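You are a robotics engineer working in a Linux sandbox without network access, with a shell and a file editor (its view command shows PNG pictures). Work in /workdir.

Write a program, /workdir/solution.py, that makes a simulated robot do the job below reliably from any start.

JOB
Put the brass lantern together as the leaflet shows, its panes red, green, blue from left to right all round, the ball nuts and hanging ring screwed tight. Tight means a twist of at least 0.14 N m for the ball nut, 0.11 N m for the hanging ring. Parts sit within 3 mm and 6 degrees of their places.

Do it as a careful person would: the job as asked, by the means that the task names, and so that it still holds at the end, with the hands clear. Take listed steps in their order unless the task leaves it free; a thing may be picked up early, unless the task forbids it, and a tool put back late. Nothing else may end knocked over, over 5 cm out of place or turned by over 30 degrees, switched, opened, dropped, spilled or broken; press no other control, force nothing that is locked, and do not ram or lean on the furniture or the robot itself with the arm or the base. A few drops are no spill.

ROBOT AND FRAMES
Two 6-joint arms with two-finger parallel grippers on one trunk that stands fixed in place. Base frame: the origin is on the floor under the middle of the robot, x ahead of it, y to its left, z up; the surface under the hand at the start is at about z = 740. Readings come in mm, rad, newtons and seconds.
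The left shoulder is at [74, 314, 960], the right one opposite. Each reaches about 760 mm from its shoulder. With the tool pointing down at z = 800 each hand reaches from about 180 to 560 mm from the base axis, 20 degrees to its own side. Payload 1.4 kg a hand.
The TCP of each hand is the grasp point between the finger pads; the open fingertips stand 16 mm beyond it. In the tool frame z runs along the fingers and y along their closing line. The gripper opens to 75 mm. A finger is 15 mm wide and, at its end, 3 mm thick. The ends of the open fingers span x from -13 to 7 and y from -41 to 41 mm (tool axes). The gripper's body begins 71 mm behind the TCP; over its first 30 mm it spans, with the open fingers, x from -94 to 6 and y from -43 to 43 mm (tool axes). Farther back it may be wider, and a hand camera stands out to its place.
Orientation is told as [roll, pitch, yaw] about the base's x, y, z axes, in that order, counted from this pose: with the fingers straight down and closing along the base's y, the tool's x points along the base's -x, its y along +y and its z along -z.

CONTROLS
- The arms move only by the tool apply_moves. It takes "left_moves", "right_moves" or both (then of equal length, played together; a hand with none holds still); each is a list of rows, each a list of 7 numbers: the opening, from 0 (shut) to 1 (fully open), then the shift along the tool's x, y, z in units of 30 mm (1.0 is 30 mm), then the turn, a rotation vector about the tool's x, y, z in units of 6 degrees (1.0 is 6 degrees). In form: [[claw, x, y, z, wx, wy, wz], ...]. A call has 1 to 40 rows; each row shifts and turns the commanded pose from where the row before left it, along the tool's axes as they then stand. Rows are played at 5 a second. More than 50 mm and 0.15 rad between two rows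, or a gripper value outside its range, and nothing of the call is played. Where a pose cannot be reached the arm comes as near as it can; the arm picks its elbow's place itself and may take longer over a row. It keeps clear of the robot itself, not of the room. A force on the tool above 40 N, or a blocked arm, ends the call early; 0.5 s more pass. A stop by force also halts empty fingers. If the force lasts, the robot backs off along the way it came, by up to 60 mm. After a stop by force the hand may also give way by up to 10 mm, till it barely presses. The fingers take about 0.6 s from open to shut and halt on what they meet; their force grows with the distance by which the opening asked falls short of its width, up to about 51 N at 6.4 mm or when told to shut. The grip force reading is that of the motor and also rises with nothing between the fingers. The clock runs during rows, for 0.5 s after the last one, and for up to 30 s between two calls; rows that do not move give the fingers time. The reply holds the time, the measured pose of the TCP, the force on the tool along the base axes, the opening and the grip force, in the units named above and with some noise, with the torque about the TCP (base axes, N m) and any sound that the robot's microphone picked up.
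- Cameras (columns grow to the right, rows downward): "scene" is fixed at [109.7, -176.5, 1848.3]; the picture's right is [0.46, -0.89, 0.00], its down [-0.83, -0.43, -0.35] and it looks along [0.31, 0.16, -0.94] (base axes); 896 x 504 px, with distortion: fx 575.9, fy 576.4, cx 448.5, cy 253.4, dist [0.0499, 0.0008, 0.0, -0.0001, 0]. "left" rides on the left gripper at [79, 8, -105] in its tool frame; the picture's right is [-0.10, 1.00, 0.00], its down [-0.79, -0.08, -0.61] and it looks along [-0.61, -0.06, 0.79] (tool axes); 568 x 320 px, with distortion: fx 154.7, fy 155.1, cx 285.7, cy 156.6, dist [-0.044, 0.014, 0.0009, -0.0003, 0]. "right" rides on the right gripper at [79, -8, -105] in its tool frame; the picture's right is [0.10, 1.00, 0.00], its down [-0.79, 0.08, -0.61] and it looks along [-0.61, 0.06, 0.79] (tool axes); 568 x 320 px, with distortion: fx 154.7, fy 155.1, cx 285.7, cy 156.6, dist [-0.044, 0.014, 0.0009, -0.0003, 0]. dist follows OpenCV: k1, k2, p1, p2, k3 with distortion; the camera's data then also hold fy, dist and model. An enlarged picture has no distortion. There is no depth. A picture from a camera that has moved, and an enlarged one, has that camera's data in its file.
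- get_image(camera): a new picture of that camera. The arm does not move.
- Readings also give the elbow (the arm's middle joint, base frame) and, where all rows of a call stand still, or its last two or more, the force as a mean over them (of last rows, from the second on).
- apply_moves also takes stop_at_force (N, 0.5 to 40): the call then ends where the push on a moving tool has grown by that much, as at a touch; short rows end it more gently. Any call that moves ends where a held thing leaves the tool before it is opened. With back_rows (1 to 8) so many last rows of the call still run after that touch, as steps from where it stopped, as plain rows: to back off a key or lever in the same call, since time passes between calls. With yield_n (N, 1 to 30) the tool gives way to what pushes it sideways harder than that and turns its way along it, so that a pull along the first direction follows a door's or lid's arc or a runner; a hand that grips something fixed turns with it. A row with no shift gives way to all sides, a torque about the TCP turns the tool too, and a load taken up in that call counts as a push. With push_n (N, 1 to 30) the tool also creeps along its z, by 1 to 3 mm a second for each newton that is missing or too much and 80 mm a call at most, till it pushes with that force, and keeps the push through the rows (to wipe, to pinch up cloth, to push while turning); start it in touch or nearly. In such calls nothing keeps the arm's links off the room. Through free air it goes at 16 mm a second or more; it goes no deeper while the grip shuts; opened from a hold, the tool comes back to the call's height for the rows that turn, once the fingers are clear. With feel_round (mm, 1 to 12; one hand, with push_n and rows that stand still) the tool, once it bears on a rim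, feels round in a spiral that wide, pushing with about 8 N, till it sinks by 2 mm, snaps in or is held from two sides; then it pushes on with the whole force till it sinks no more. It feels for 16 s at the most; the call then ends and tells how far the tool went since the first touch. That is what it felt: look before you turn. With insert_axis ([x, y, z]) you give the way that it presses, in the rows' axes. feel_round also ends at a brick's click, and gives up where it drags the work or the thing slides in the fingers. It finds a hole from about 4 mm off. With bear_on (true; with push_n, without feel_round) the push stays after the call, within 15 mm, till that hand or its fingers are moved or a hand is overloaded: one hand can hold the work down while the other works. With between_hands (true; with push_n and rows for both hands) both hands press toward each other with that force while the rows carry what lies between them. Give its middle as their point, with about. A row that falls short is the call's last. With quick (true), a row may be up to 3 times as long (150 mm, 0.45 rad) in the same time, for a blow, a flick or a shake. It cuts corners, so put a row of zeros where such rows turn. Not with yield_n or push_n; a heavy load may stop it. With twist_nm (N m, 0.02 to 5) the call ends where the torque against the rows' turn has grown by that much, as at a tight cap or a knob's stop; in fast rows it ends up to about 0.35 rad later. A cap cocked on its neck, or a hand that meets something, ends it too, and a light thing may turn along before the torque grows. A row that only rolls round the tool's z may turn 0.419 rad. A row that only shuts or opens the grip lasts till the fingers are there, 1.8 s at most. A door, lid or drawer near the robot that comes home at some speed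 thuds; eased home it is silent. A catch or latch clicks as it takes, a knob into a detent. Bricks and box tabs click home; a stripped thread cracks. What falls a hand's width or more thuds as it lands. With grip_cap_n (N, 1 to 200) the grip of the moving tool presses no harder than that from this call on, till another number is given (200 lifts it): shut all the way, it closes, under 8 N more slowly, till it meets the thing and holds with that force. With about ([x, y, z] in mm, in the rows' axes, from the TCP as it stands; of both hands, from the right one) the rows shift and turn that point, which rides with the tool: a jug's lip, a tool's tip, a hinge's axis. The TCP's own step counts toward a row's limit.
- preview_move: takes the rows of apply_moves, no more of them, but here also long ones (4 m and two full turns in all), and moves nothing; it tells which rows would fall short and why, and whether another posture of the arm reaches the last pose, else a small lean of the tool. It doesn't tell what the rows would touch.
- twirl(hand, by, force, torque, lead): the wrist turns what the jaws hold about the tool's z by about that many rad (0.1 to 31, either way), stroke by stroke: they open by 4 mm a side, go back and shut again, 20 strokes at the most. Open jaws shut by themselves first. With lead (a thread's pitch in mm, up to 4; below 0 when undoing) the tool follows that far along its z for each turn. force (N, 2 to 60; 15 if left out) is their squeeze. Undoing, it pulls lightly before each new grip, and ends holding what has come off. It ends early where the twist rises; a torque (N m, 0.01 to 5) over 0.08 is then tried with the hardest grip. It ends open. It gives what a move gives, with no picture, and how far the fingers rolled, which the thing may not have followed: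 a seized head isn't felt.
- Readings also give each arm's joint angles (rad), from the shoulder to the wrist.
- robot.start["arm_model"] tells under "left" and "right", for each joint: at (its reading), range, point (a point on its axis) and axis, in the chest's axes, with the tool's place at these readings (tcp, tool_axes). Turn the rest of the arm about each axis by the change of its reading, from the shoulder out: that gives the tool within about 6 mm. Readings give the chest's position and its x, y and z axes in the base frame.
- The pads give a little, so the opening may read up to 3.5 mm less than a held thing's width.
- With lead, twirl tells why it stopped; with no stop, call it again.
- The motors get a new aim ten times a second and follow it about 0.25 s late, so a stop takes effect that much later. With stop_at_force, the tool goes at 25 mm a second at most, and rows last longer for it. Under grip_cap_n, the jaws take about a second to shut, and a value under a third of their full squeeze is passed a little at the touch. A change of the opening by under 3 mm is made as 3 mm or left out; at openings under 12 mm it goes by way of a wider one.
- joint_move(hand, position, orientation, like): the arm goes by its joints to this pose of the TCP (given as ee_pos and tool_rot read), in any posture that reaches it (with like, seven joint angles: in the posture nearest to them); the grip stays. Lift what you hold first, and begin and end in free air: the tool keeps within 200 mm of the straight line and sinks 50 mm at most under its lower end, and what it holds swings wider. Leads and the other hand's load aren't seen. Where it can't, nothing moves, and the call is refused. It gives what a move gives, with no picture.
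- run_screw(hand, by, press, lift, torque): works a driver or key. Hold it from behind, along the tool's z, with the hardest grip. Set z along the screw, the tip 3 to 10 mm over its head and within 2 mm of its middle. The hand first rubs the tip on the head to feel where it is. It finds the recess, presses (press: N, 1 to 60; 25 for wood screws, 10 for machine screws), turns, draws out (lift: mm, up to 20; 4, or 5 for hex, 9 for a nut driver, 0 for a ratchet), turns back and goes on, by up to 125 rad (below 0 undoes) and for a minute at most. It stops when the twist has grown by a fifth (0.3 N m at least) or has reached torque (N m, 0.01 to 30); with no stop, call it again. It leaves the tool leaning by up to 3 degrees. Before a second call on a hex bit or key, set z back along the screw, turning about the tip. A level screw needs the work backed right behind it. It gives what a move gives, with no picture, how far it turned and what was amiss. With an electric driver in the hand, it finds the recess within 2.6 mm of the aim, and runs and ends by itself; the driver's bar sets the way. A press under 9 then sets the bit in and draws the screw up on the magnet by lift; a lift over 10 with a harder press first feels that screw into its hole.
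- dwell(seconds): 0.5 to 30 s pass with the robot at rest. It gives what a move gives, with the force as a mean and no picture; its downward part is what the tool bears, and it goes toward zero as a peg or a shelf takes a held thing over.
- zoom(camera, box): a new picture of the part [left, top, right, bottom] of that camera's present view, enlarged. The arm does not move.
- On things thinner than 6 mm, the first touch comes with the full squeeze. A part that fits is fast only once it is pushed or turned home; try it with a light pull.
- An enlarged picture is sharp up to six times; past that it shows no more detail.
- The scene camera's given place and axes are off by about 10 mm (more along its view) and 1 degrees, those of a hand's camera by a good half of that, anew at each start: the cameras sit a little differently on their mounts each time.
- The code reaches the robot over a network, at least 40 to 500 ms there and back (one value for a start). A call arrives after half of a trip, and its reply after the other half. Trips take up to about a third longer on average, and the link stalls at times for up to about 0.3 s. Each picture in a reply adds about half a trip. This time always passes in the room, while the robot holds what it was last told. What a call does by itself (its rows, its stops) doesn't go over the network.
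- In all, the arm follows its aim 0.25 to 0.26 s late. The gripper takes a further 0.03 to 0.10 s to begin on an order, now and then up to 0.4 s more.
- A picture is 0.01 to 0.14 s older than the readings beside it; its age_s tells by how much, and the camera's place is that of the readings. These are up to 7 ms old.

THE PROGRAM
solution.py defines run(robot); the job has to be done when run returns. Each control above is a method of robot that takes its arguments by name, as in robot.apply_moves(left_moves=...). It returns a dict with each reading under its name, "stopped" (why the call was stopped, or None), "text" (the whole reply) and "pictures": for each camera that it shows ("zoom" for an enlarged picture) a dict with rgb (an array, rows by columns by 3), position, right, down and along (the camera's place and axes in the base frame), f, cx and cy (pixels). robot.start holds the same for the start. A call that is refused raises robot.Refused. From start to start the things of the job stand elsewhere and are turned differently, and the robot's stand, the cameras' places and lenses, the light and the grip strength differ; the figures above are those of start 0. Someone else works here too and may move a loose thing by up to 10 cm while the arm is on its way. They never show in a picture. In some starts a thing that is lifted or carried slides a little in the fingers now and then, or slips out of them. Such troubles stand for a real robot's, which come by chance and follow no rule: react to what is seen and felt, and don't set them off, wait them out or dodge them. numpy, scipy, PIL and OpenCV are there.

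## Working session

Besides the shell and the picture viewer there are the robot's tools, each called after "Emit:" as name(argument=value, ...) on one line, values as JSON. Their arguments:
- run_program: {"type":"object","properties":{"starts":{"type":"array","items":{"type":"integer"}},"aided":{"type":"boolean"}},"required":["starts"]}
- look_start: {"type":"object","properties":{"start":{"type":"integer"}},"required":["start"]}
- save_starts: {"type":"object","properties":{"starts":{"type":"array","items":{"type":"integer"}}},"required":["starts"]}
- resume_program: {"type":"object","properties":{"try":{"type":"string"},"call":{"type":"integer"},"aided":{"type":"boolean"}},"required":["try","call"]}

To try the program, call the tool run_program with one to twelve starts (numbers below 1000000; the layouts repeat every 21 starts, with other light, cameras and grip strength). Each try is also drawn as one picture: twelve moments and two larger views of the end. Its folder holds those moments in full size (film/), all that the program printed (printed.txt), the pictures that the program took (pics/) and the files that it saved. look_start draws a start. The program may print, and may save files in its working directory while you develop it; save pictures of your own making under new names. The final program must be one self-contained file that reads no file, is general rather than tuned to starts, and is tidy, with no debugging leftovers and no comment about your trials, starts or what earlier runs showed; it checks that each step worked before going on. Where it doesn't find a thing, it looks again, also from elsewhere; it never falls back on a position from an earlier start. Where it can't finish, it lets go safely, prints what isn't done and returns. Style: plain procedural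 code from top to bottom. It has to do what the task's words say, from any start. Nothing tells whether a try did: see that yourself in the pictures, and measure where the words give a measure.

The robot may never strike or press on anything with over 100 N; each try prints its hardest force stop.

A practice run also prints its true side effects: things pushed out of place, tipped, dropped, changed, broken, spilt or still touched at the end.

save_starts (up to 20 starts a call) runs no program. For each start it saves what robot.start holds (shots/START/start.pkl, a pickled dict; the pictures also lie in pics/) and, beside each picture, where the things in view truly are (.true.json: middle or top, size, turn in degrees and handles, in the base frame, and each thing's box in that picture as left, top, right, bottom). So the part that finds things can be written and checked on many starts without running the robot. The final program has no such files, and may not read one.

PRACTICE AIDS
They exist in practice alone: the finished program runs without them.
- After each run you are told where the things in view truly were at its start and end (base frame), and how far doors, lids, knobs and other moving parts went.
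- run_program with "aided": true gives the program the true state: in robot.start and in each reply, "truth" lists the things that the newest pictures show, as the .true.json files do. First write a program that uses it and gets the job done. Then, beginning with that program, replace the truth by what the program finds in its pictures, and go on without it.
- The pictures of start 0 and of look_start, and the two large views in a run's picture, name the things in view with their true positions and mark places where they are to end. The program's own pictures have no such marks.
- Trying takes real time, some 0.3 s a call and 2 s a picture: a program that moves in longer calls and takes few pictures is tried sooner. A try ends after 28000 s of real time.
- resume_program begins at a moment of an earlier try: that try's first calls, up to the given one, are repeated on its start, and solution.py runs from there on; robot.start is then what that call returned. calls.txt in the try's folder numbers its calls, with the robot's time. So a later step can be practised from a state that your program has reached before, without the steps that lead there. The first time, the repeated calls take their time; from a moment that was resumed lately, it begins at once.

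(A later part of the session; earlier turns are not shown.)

View /workdir/runs/002_start0/pics/001_zoom.png

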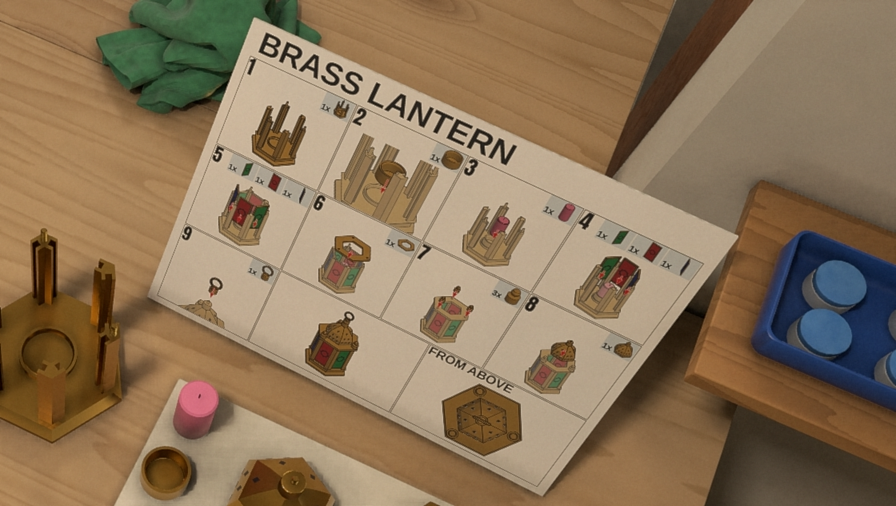

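View /workdir/runs/002_start0/pics/002_zoom.png

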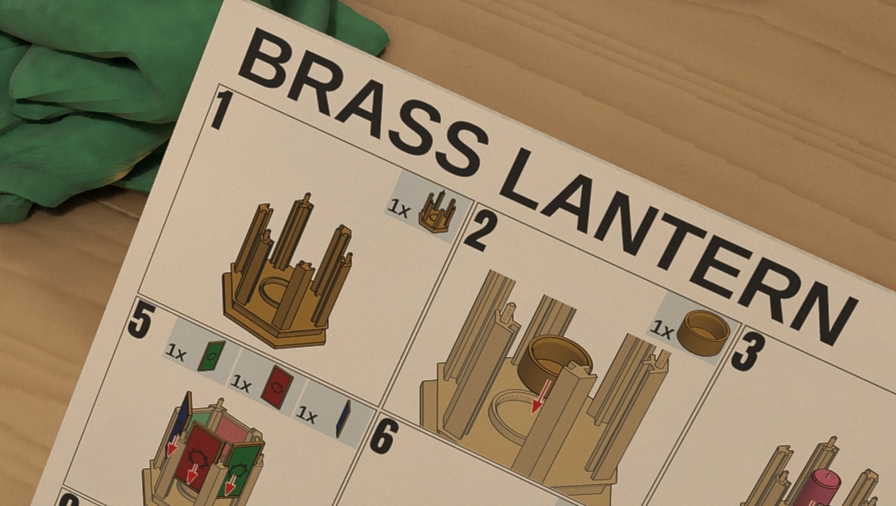

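View /workdir/runs/002_start0/pics/003_zoom.png

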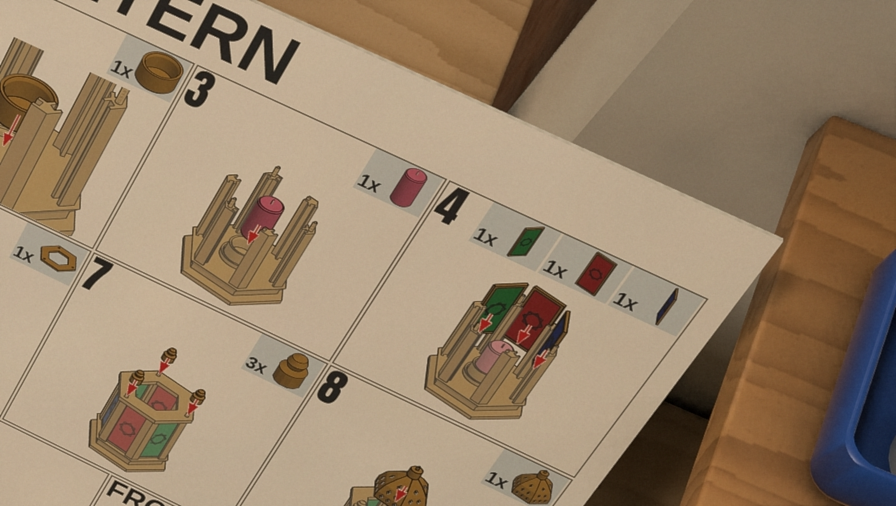

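View /workdir/runs/002_start0/pics/004_zoom.png

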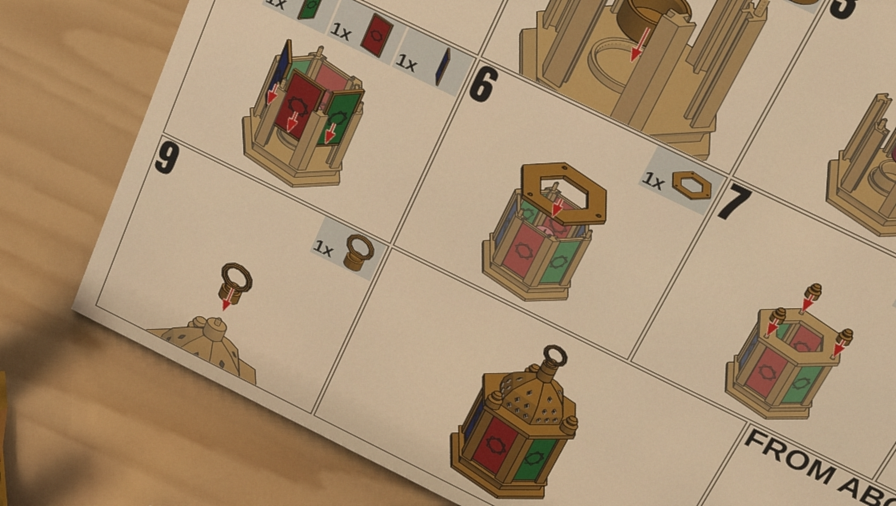

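View /workdir/runs/002_start0/pics/005_zoom.png

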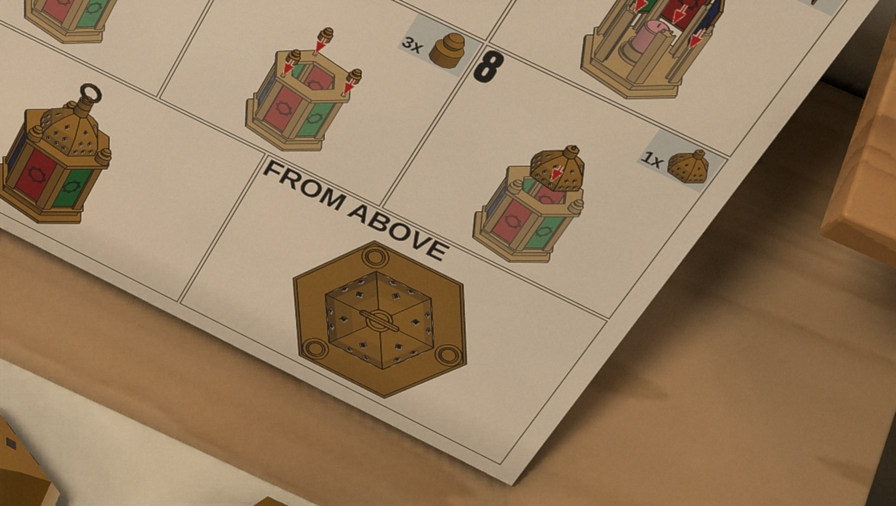

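View /workdir/runs/002_start0/pics/006_zoom.png

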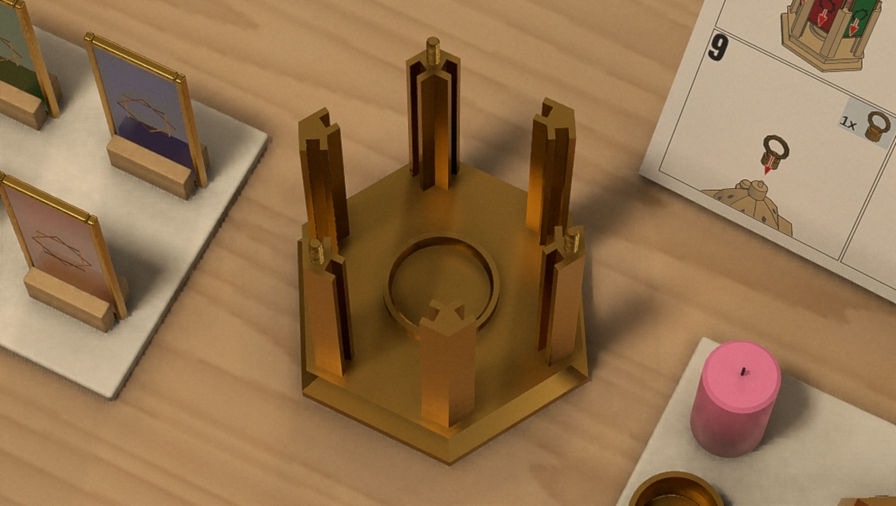

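View /workdir/runs/002_start0/pics/007_zoom.png

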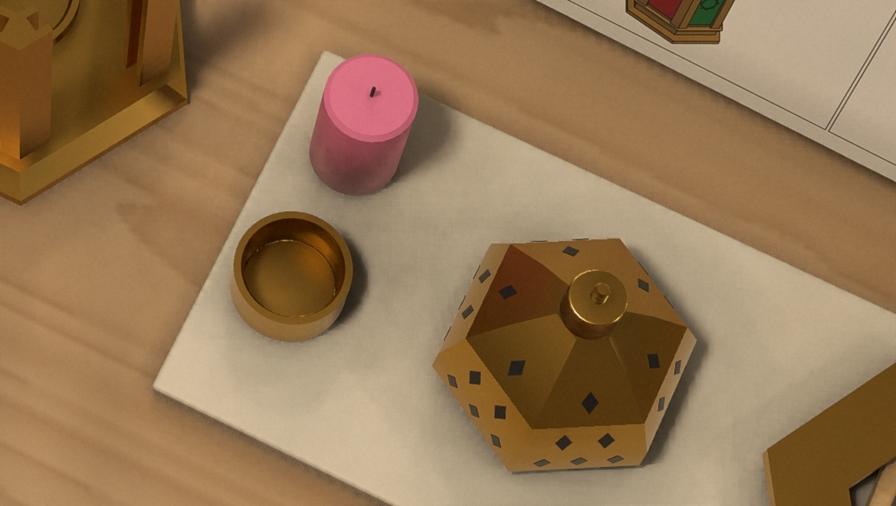

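View /workdir/runs/002_start0/pics/008_zoom.png

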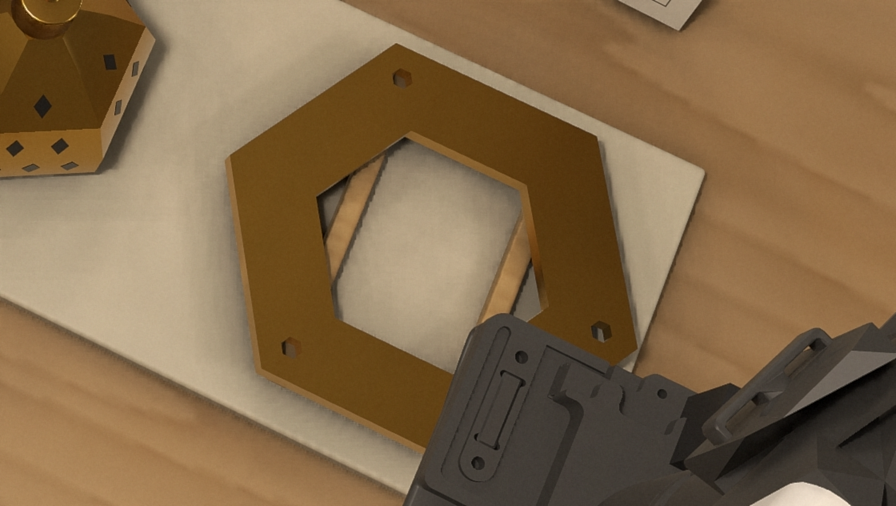

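View /workdir/runs/002_start0/pics/009_zoom.png

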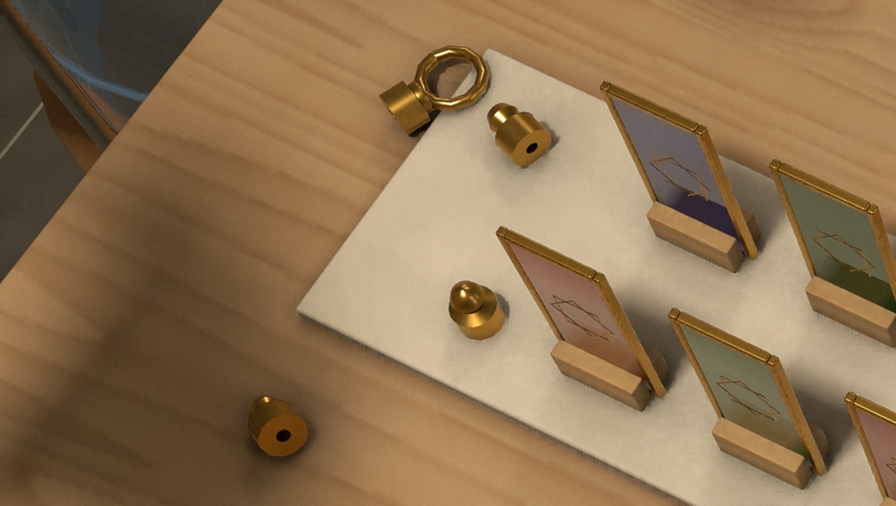

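View /workdir/runs/002_start0/pics/010_zoom.png

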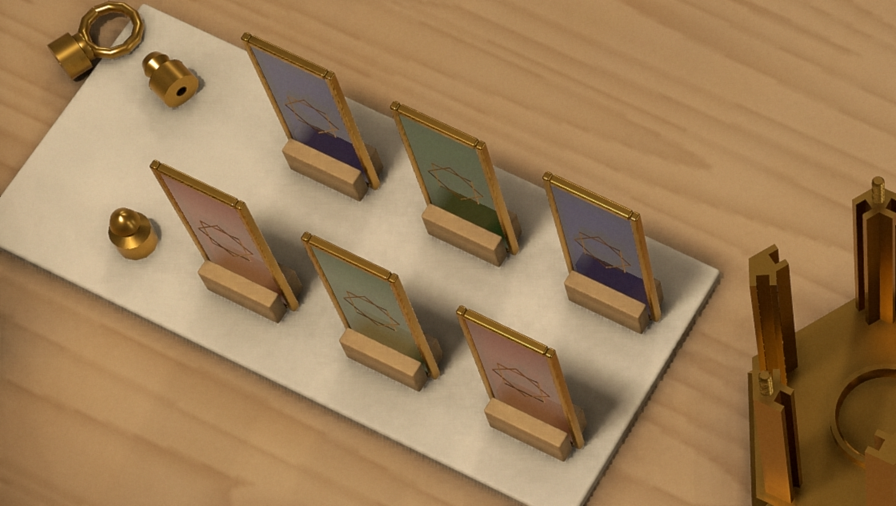

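View /workdir/runs/002_start0/film.png

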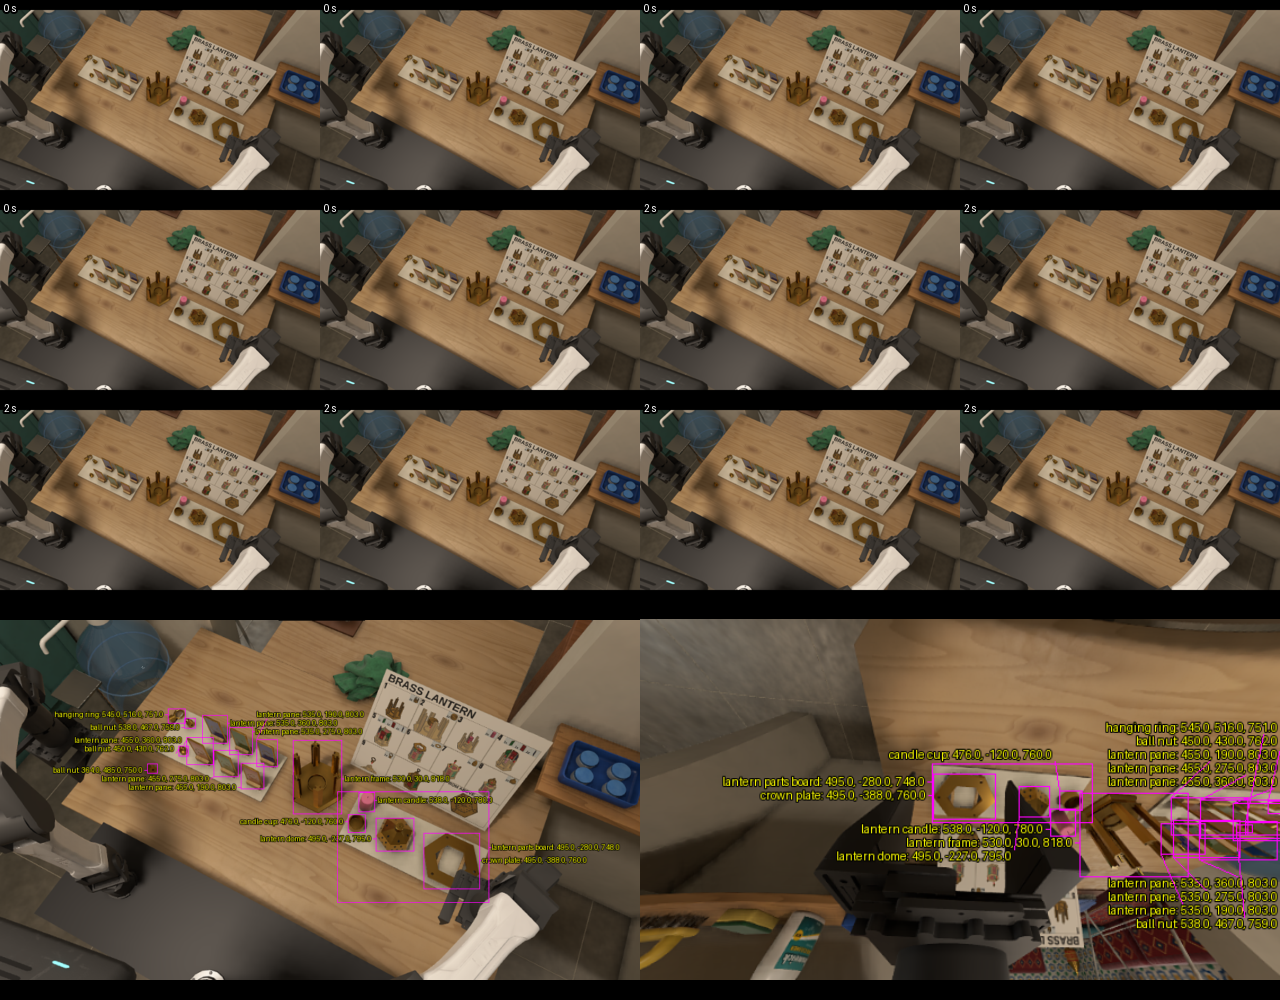

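```bash
cd /workdir; python3 - <<'E'
import json,pickle,numpy as np,cv2
for s in range(20):
    st=pickle.load(open(f'shots/{s}/start.pkl','rb'))
    T=json.load(open(f'shots/{s}/pics/000_scene.true.json'))['things']
    print('==',s,'L',st['left_ee_pos'],st['left_tool_rot'],'R',st['right_ee_pos'],'chest',st['chest position'],st['chest axes'][0],'cam',st['pictures']['scene']['position'],st['pictures']['scene']['along'],st['pictures']['scene']['f'])
    print('   ','; '.join(f"{t['name'].replace('lantern ','')} {[int(c) for c in t['centre']]} {t['yaw']:.0f}"+(f" T{t['tilt']}" if t['tilt'] else '') for t in T))
ims=[cv2.resize(cv2.imread(f'shots/{s}/pics/000_scene.png'),(640,360),interpolation=cv2.INTER_AREA) for s in range(20)]
for k in range(0,20,9):
    x=ims[k:k+9]; x+= [np.zeros_like(ims[0])]*(9-len(x))
    cv2.imwrite(f'/tmp/m{k}.png',np.vstack([np.hstack(x[i*3:i*3+3]) for i in range(3)]))
E
```

```text
== 0 L [219.3, 507.6, 983.2] [0.01, -0.002, 0.004] R [293.5, -411.9, 981.8] chest [0.1, -0.2, 960.0] [1.0, -0.0004, 0.0] cam [ 109.7 -176.5 1848.3] [ 0.3105  0.1625 -0.9366] 575.9
    frame [530, 30, 818] -90; pane [455, 360, 803] -90; pane [455, 275, 803] -90; pane [535, 360, 803] -90; pane [455, 190, 803] -90; pane [535, 275, 803] -90; pane [535, 190, 803] -90; candle cup [476, -120, 760] -22; candle [538, -120, 780] -90; crown plate [495, -388, 760] -90; dome [495, -227, 795] -60; ball nut [450, 430, 762] -90; ball nut [364, 485, 750] -14 T110; ball nut [538, 467, 759] 164 T88; hanging ring [545, 516, 751] 66 T90; parts board [495, -280, 748] -90
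== 1 L [220.4, 505.4, 982.7] [0.007, 0.002, 0.004] R [266.7, -62.0, 982.1] chest [0.1, -0.1, 960.0] [1.0, 0.0, 0.0] cam [   36.4 -1154.6  1383.9] [ 0.3453  0.8425 -0.4135] 668.9
    frame [530, 30, 818] -90; pane [455, 360, 803] -90; pane [455, 275, 803] -90; pane [535, 360, 803] -90; pane [455, 190, 803] -90; pane [535, 275, 803] -90; pane [535, 190, 803] -90; candle cup [452, -120, 760] -90; candle [538, -120, 780] -90; crown plate [495, -388, 760] -90; dome [403, -223, 794] -132 T11; ball nut [450, 430, 762] -90; ball nut [470, 473, 759] -121 T88; ball nut [575, 408, 759] -56 T88; hanging ring [581, 463, 751] -16 T89; parts board [495, -280, 748] -90
== 2 L [255.1, 467.6, 981.2] [0.005, 0.003, 0.0] R [264.2, -453.7, 1010.1] chest [-0.1, -0.1, 959.9] [1.0, -0.0004, 0.0] cam [ 125.5   -0.  1860.4] [ 0.3217 -0.0229 -0.9466] 653.6
    frame [530, -70, 818] -90; pane [455, 260, 803] -90; pane [455, 175, 803] -90; pane [535, 260, 803] -90; pane [455, 90, 803] -90; pane [535, 175, 803] -90; pane [535, 90, 803] -90; candle cup [454, -217, 760] -89; candle [540, -215, 780] -89; crown plate [502, -484, 760] -89; dome [499, -323, 795] -59; ball nut [468, 341, 759] -87 T88; ball nut [423, 367, 759] -90 T84; ball nut [602, 335, 751] 26 T88; hanging ring [569, 378, 755] 145 T104; parts board [500, -376, 748] -89
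== 3 L [239.3, 489.5, 982.0] [0.009, 0.002, 0.002] R [280.3, -434.8, 1025.0] chest [-0.1, 0.1, 960.1] [1.0, -0.0004, 0.0] cam [ -65.  -673.1 1990.4] [ 0.3623  0.4533 -0.8144] 668.9
    frame [530, -20, 818] -90; pane [455, 310, 803] -90; pane [455, 225, 803] -90; pane [535, 310, 803] -90; pane [455, 140, 803] -90; pane [535, 225, 803] -90; pane [535, 140, 803] -90; candle cup [405, -144, 758] 36 T16; candle [538, -170, 780] -90; crown plate [495, -438, 760] -90; dome [434, -246, 795] -6; ball nut [424, 388, 759] -68 T88; ball nut [484, 431, 759] -136 T88; ball nut [541, 380, 759] 137 T88; hanging ring [554, 462, 753] -146 T111; parts board [495, -330, 748] -90
== 4 L [239.1, 485.0, 1019.1] [0.009, 0.0, 0.002] R [279.1, -436.3, 1009.0] chest [-0.1, 0.1, 959.9] [1.0, -0.0004, 0.0] cam [ -107.  -1037.   1599.4] [ 0.4173  0.7139 -0.5623] 668.9
    frame [530, -20, 818] -90; pane [455, 310, 803] -90; pane [455, 225, 803] -90; pane [535, 310, 803] -90; pane [455, 140, 803] -90; pane [535, 225, 803] -90; pane [535, 140, 803] -90; candle cup [436, -176, 760] -4; candle [533, -172, 780] -88; crown plate [500, -441, 760] -88; dome [494, -280, 795] -58; ball nut [480, 385, 759] -174 T88; ball nut [410, 414, 754] -153 T76; ball nut [581, 360, 754] 5 T76; hanging ring [509, 435, 756] -9 T103; parts board [496, -333, 748] -88
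== 5 L [238.6, 485.8, 1015.2] [0.012, 0.004, 0.004] R [258.0, -91.2, 1007.0] chest [-0.0, -0.1, 960.1] [1.0, -0.0004, 0.0] cam [ 160.7 -125.5 1872.5] [ 0.2227  0.1284 -0.9664] 528.4
    frame [530, -20, 818] -90; pane [455, 310, 803] -90; pane [455, 225, 803] -90; pane [535, 310, 803] -90; pane [455, 140, 803] -90; pane [535, 225, 803] -90; pane [535, 140, 803] -90; candle cup [465, -168, 760] -94; candle [551, -173, 780] -94; crown plate [491, -438, 760] -94; dome [454, -261, 795] -12; ball nut [450, 380, 762] -90; ball nut [410, 411, 754] -160 T76; ball nut [525, 380, 762] -90; hanging ring [525, 435, 774] -90; parts board [498, -330, 748] -94
== 6 L [238.3, 486.5, 1002.9] [0.009, 0.002, 0.002] R [278.7, -434.2, 979.9] chest [-0.0, 0.1, 959.9] [1.0, -0.0004, 0.0] cam [  66.2   57.3 2211. ] [ 0.2991 -0.0636 -0.9521] 668.9
    frame [530, -20, 818] -90; pane [455, 310, 803] -90; pane [455, 225, 803] -90; pane [535, 310, 803] -90; pane [455, 140, 803] -90; pane [535, 225, 803] -90; pane [535, 140, 803] -90; candle cup [422, -145, 760] 116; candle [538, -170, 780] -90; crown plate [495, -438, 760] -90; dome [448, -275, 795] -150; ball nut [450, 380, 762] -90; ball nut [421, 423, 759] -46 T88; ball nut [612, 329, 751] 141 T88; hanging ring [547, 454, 756] 84 T103; parts board [495, -330, 748] -90
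== 7 L [200.5, 518.8, 1003.4] [0.007, 0.0, 0.004] R [300.6, -391.5, 980.5] chest [0.0, -0.2, 960.0] [1.0, -0.0004, 0.0] cam [ 200.1   58.  1858.6] [ 0.257  -0.0309 -0.9659] 668.9
    frame [530, 80, 818] -90; pane [455, 410, 803] -90; pane [455, 325, 803] -90; pane [535, 410, 803] -90; pane [455, 240, 803] -90; pane [535, 325, 803] -90; pane [535, 240, 803] -90; candle cup [465, -67, 760] -89; candle [551, -65, 780] -89; crown plate [513, -334, 760] -89; dome [510, -173, 795] -59; ball nut [386, 481, 751] -173 T88; ball nut [418, 533, 759] -105 T88; ball nut [632, 439, 751] -164 T88; hanging ring [525, 535, 774] -90; parts board [511, -226, 748] -89
== 8 L [220.4, 501.0, 1020.8] [0.009, 0.0, 0.0] R [291.2, -414.6, 979.2] chest [0.1, -0.1, 960.0] [1.0, -0.0004, 0.0] cam [ 165.6 -476.4 1734.6] [ 0.2903  0.4358 -0.852 ] 470.3
    frame [530, 30, 818] -90; pane [455, 360, 803] -90; pane [455, 275, 803] -90; pane [535, 360, 803] -90; pane [455, 190, 803] -90; pane [535, 275, 803] -90; pane [535, 190, 803] -90; candle cup [464, -126, 760] -89; candle [550, -125, 780] -89; crown plate [511, -394, 760] -89; dome [509, -233, 795] -59; ball nut [450, 430, 762] -90; ball nut [443, 475, 759] -69 T88; ball nut [565, 425, 759] -104 T86; hanging ring [529, 515, 752] 178 T116; parts board [510, -286, 748] -89
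== 9 L [219.7, 507.2, 1024.5] [0.009, 0.003, 0.0] R [292.0, -411.4, 978.4] chest [0.1, -0.0, 960.2] [1.0, -0.0004, 0.0] cam [ 171.7   85.4 1870.1] [ 0.2388 -0.0466 -0.97  ] 668.9
    frame [530, 30, 818] -90; pane [455, 360, 803] -90; pane [455, 275, 803] -90; pane [535, 360, 803] -90; pane [455, 190, 803] -90; pane [535, 275, 803] -90; pane [535, 190, 803] -90; candle cup [425, -112, 760] -23; candle [531, -116, 780] -90; crown plate [487, -383, 760] -90; dome [470, -216, 795] -172; ball nut [404, 385, 750] 30 T110; ball nut [473, 497, 759] -90 T88; ball nut [590, 397, 751] -1 T124; hanging ring [552, 485, 756] 26 T103; parts board [488, -275, 748] -90
== 10 L [306.5, 132.5, 1011.9] [-0.007, -0.003, -0.004] R [306.5, -132.3, 983.2] chest [0.1, -0.0, 960.0] [1.0, -0.0004, 0.0] cam [ 274.6   40.8 1860.9] [ 0.2081 -0.1479 -0.9669] 519.8
    frame [519, -67, 818] -21; pane [505, 260, 803] -90; pane [505, 175, 803] -90; pane [585, 260, 803] -90; pane [505, 90, 803] -90; pane [585, 175, 803] -90; pane [585, 90, 803] -90; candle cup [492, -230, 760] -89; candle [604, -334, 780] 122; crown plate [537, -498, 760] -90; dome [493, -316, 795] -175; ball nut [487, 342, 759] 17 T88; ball nut [500, 385, 762] -90; ball nut [575, 330, 762] -90; hanging ring [554, 366, 756] 17 T103; pane rack board [545, 230, 754] -90
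== 11 L [254.5, 471.7, 982.4] [0.005, -0.004, 0.002] R [267.6, -453.1, 981.4] chest [0.1, 0.0, 960.0] [1.0, 0.0, 0.0] cam [ 138.7  -62.9 1873.5] [ 0.2813  0.0522 -0.9582] 639.0
    frame [530, -70, 818] -90; pane [455, 260, 803] -90; pane [455, 175, 803] -90; pane [535, 260, 803] -90; pane [455, 90, 803] -90; pane [535, 175, 803] -90; pane [535, 90, 803] -90; candle cup [433, -197, 760] 140; candle [553, -217, 780] -89; crown plate [513, -485, 760] -89; dome [511, -325, 795] -59; ball nut [371, 369, 750] -66 T110; ball nut [457, 424, 751] 96 T125; ball nut [535, 356, 759] -106 T88; hanging ring [548, 415, 751] 61 T90; parts board [512, -378, 748] -89
== 12 L [268.7, 447.0, 1002.9] [0.007, 0.002, 0.002] R [289.8, -165.8, 1028.0] chest [-0.0, -0.0, 960.1] [1.0, -0.0004, 0.0] cam [  12.  -389.3 2177. ] [ 0.2767  0.2038 -0.9391] 668.9
    frame [530, -120, 818] -90; pane [455, 210, 803] -90; pane [455, 125, 803] -90; pane [535, 210, 803] -90; pane [455, 40, 803] -90; pane [535, 125, 803] -90; pane [535, 40, 803] -90; candle cup [444, -245, 760] -68; candle [426, -373, 780] 50; crown plate [495, -538, 760] -90; dome [533, -382, 795] 66; ball nut [450, 280, 762] -90; ball nut [450, 335, 762] -90; ball nut [587, 261, 752] -64 T81; hanging ring [540, 339, 756] -7 T103; parts board [495, -430, 748] -90
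== 13 L [221.4, 505.9, 982.9] [0.007, 0.007, 0.0] R [290.5, -414.9, 981.6] chest [0.0, -0.2, 960.0] [1.0, -0.0004, 0.0] cam [ 243.6 -580.5 1685.8] [ 0.2441  0.51   -0.8248] 442.3
    frame [525, 14, 818] 92; pane [455, 360, 803] -90; pane [455, 275, 803] -90; pane [535, 360, 803] -90; pane [455, 190, 803] -90; pane [535, 275, 803] -90; pane [535, 190, 803] -90; candle cup [442, -130, 760] -87; candle [528, -126, 780] -87; crown plate [498, -395, 760] -87; dome [490, -235, 795] -57; ball nut [472, 433, 759] -105 T88; ball nut [463, 496, 759] -45 T88; ball nut [525, 430, 762] -90; hanging ring [565, 481, 755] 144 T102; parts board [493, -288, 748] -87
== 14 L [256.0, 470.7, 982.4] [0.012, -0.002, 0.0] R [259.2, -87.1, 1023.1] chest [-0.1, 0.0, 960.0] [1.0, -0.0004, 0.0] cam [ -33.6 -219.7 2184.4] [ 0.3352  0.088  -0.938 ] 668.9
    frame [530, -70, 818] -90; pane [455, 260, 803] -90; pane [455, 175, 803] -90; pane [535, 260, 803] -90; pane [455, 90, 803] -90; pane [535, 175, 803] -90; pane [535, 90, 803] -90; candle cup [554, -337, 760] -36; candle [532, -216, 780] -91; crown plate [483, -483, 760] -91; dome [460, -314, 795] 82; ball nut [397, 336, 750] 179 T111; ball nut [450, 385, 762] -90; ball nut [606, 363, 751] 11 T88; hanging ring [567, 425, 749] -69 T93; pane rack board [495, 230, 754] -90
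== 15 L [255.5, 469.2, 981.6] [0.011, 0.0, 0.002] R [265.1, -453.4, 1020.8] chest [0.0, -0.2, 959.9] [1.0, -0.0004, 0.0] cam [ -57.9   61.7 2170.3] [ 0.403  -0.0812 -0.9116] 668.9
    frame [530, -70, 818] -90; pane [455, 260, 803] -90; pane [455, 175, 803] -90; pane [535, 260, 803] -90; pane [455, 90, 803] -90; pane [535, 175, 803] -90; pane [535, 90, 803] -90; candle cup [427, -192, 760] 68; candle [538, -220, 780] -90; crown plate [495, -488, 760] -90; dome [495, -327, 795] -60; ball nut [450, 330, 762] -90; ball nut [450, 385, 762] -90; ball nut [546, 320, 759] 155 T88; hanging ring [534, 410, 752] -172 T116; parts board [495, -380, 748] -90
== 16 L [238.5, 491.7, 1003.9] [0.007, 0.0, 0.0] R [280.8, -432.6, 980.5] chest [-0.0, -0.1, 960.0] [1.0, -0.0004, 0.0] cam [  43.5  380.4 1736. ] [ 0.3377 -0.3434 -0.8764] 444.2
    frame [530, -20, 818] -90; pane [455, 310, 803] -90; pane [455, 225, 803] -90; pane [535, 310, 803] -90; pane [455, 140, 803] -90; pane [535, 225, 803] -90; pane [535, 140, 803] -90; candle cup [467, -174, 760] -93; candle [538, -170, 780] -90; crown plate [495, -438, 760] -90; dome [519, -281, 795] -48; ball nut [471, 389, 759] -171 T88; ball nut [466, 457, 759] -18 T88; ball nut [525, 380, 762] -90; hanging ring [563, 420, 754] -78 T99; parts board [495, -330, 748] -90
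== 17 L [241.1, 487.5, 981.4] [0.009, 0.003, 0.002] R [314.3, -111.9, 982.4] chest [0.1, -0.0, 959.9] [1.0, -0.0004, 0.0] cam [ 192.8 -284.9 1841.1] [ 0.2378  0.2132 -0.9476] 482.4
    frame [530, -20, 818] -90; pane [455, 310, 803] -90; pane [455, 225, 803] -90; pane [535, 310, 803] -90; pane [455, 140, 803] -90; pane [535, 225, 803] -90; pane [535, 140, 803] -90; candle cup [436, -152, 760] 70; candle [549, -166, 780] -90; crown plate [505, -434, 760] -90; dome [505, -273, 795] -60; ball nut [450, 380, 762] -90; ball nut [499, 393, 759] -128 T88; ball nut [558, 371, 759] 149 T88; hanging ring [546, 470, 749] 91 T96; parts board [505, -326, 748] -90
== 18 L [219.9, 506.3, 982.6] [0.011, 0.0, 0.003] R [291.9, -412.0, 979.9] chest [0.1, 0.1, 960.1] [1.0, -0.0004, 0.0] cam [ 130.8   -3.4 1856.8] [ 0.278   0.0649 -0.9584] 658.6
    frame [530, 30, 818] -90; pane [455, 360, 803] -90; pane [455, 275, 803] -90; pane [535, 360, 803] -90; pane [455, 190, 803] -90; pane [535, 275, 803] -90; pane [535, 190, 803] -90; candle cup [439, -107, 760] 156; candle [538, -120, 780] -90; crown plate [495, -388, 760] -90; dome [495, -227, 795] -60; ball nut [450, 430, 762] -90; ball nut [412, 486, 754] -165 T76; ball nut [525, 430, 762] -90; hanging ring [541, 466, 756] -5 T103; parts board [495, -280, 748] -90
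== 19 L [269.2, 448.6, 1018.5] [0.009, 0.0, 0.0] R [338.7, -202.3, 982.5] chest [0.1, 0.0, 960.0] [1.0, -0.0004, 0.0] cam [-305.6 -858.7 2319.6] [ 0.4087  0.4134 -0.8137] 668.9
    frame [530, -120, 818] -90; pane [455, 210, 803] -90; pane [455, 125, 803] -90; pane [535, 210, 803] -90; pane [455, 40, 803] -90; pane [535, 125, 803] -90; pane [535, 40, 803] -90; candle cup [453, -274, 760] -92; candle [529, -303, 780] 71; crown plate [488, -543, 760] -92; dome [438, -367, 795] -84; ball nut [409, 317, 754] 133 T76; ball nut [393, 341, 751] -166 T88; ball nut [469, 284, 759] -157 T88; hanging ring [525, 335, 774] -90; parts board [491, -435, 748] -92
```

View /tmp/m0.png

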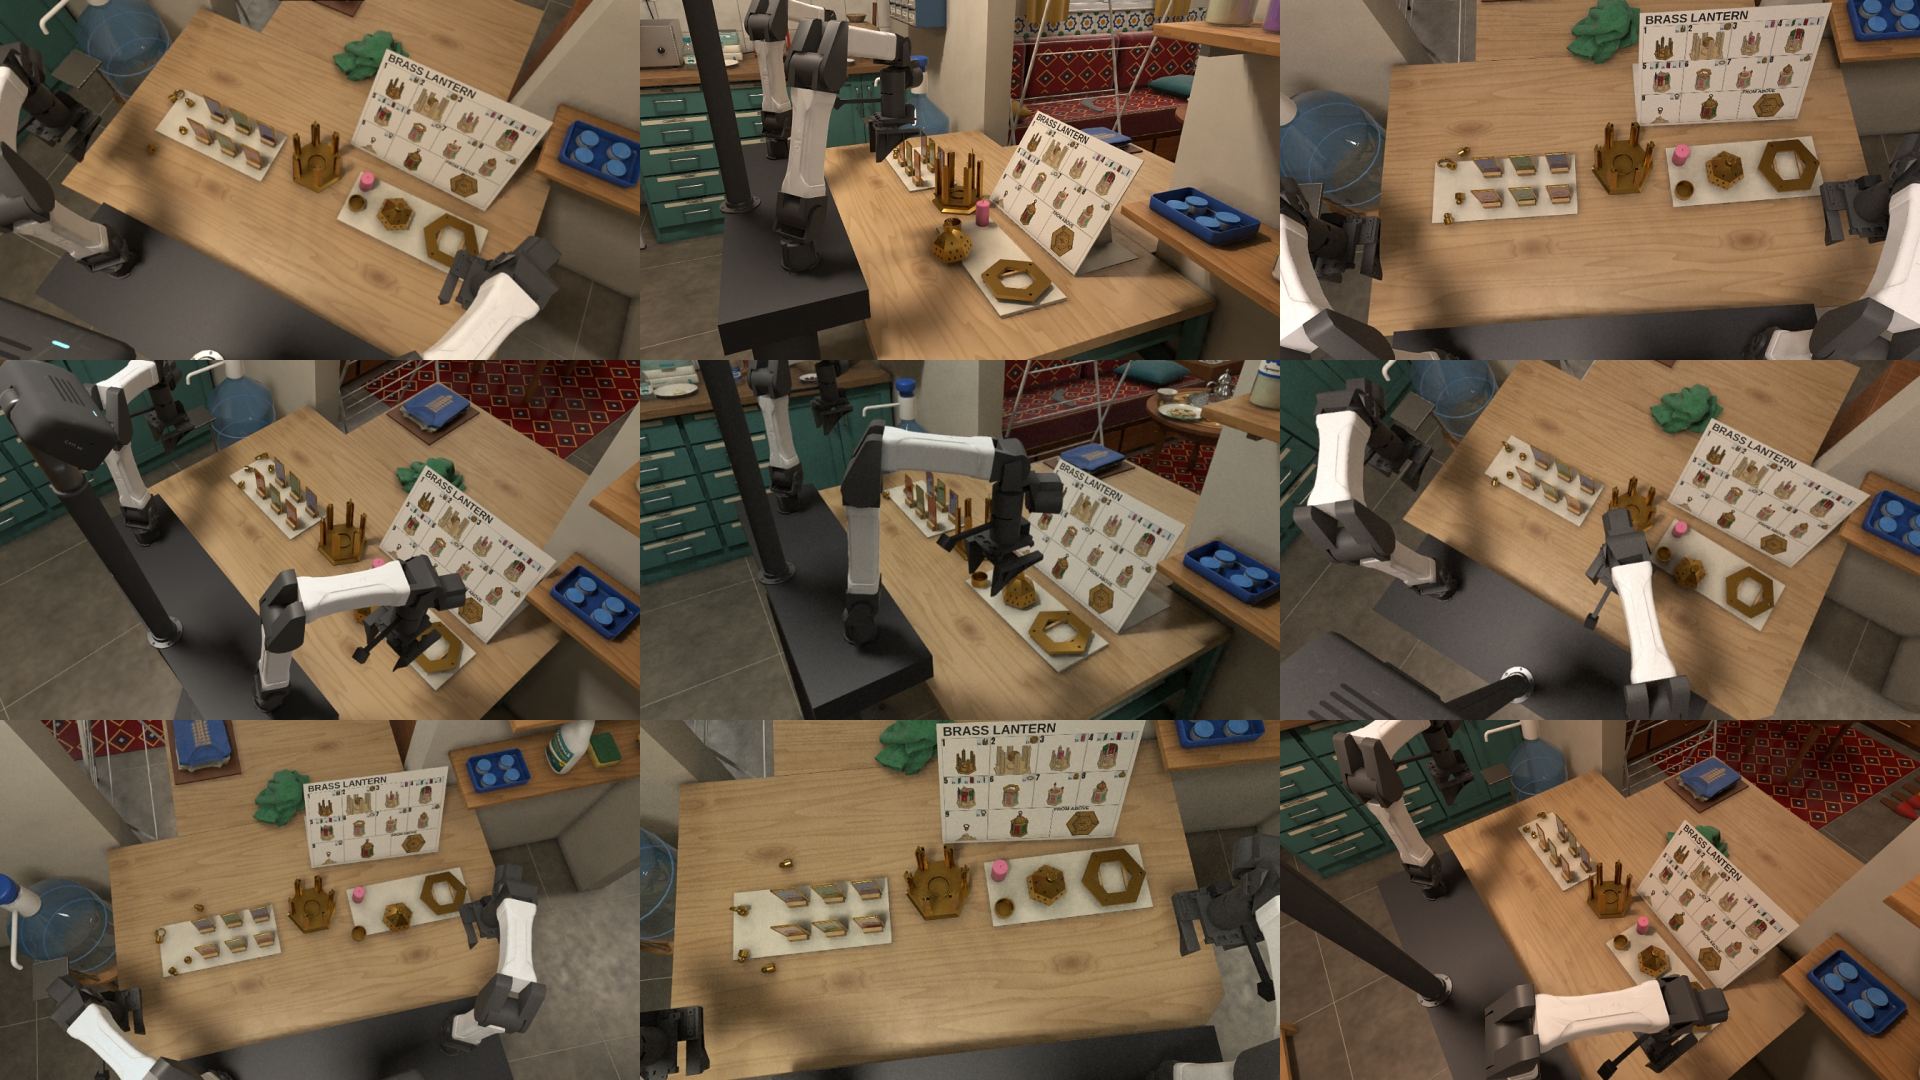

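View /tmp/m9.png

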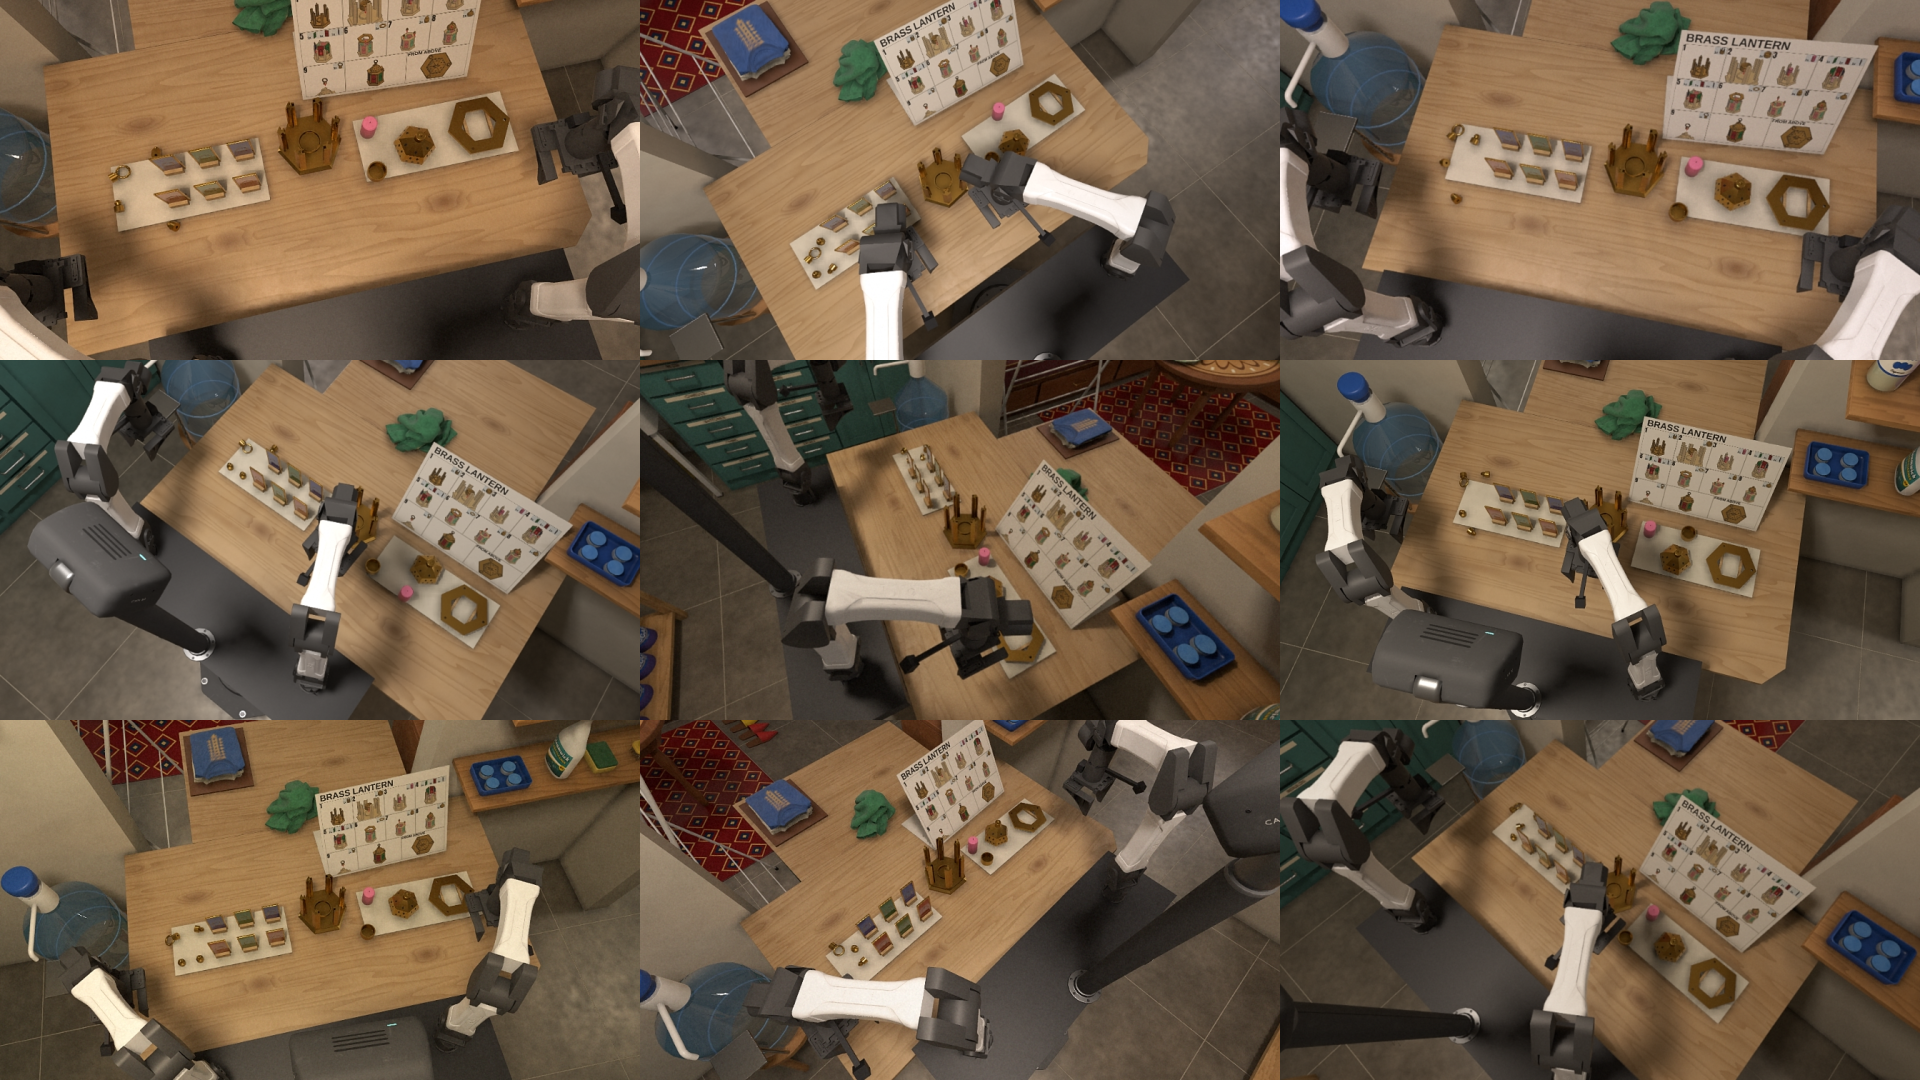

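```bash
cd /workdir; cat > solution.py <<'E'
import numpy as np, cv2, time, os
def run(robot):
    print(os.getcwd(), os.cpu_count())
    def go(name,**k):
        t=time.time(); r=getattr(robot,name)(**k)
        print('--',name,{a:(b if len(str(b))<90 else '...') for a,b in k.items()},'real %.2f'%(time.time()-t), list(r.get('pictures',{}).keys()))
        print('   ',r.get('t'),r.get('left_ee_pos'),r.get('left_tool_rot'),r.get('left_joint angles'),r.get('left_wrist_force'),r.get('left_grip_width'),r.get('stopped'))
        return r
    r=go('apply_moves',left_moves=[[1,0,0,0,0,0,0]]); print(r['text'])
    r=go('apply_moves',left_moves=[[1,0,0,0,0,0,0]])
    r=go('apply_moves',left_moves=[[1,-1,0,0,0,0,0]]*3)
    r=go('apply_moves',left_moves=[[1,0,0,0,0,0,0]])
    r=go('dwell',seconds=1); print(r['text'])
    for i in range(6): r=go('apply_moves',left_moves=[[1,0,-1/30,0,0,0,0]])
    for i in range(6): r=go('apply_moves',left_moves=[[1,0,0,-1/30,0,0,0]])
    r=go('preview_move',left_moves=[[1,-10,0,0,0,0,0]]); print(r['text'],r.keys())
    r=go('joint_move',hand='left',position=[350,200,950],orientation=[0,0,0]); print(r['text'])
    r=go('joint_move',hand='left',position=[350,200,950],orientation=[0,0,0])
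    r=go('joint_move',hand='left',position=[351,200,950],orientation=[0,0,0])
    r=go('joint_move',hand='left',position=[352,200,950],orientation=[0,0,0])
    r=go('joint_move',hand='left',position=[353,200,950],orientation=[0,0,0])
    r=go('get_image',camera='left'); print(r['text'],r.keys())
    r=go('zoom',camera='left',box=[200,100,380,260]); print(r['text'],r.keys())
    r=go('apply_moves',left_moves=[[0,0,0,0,0,0,0]])
    r=go('zoom',camera='left',box=[200,100,380,260])
    r=go('apply_moves',left_moves=[[0,0,0,0,0,0,0]]*40)
    r=go('get_image',camera='scene')
E
```

```text
(no output)
```

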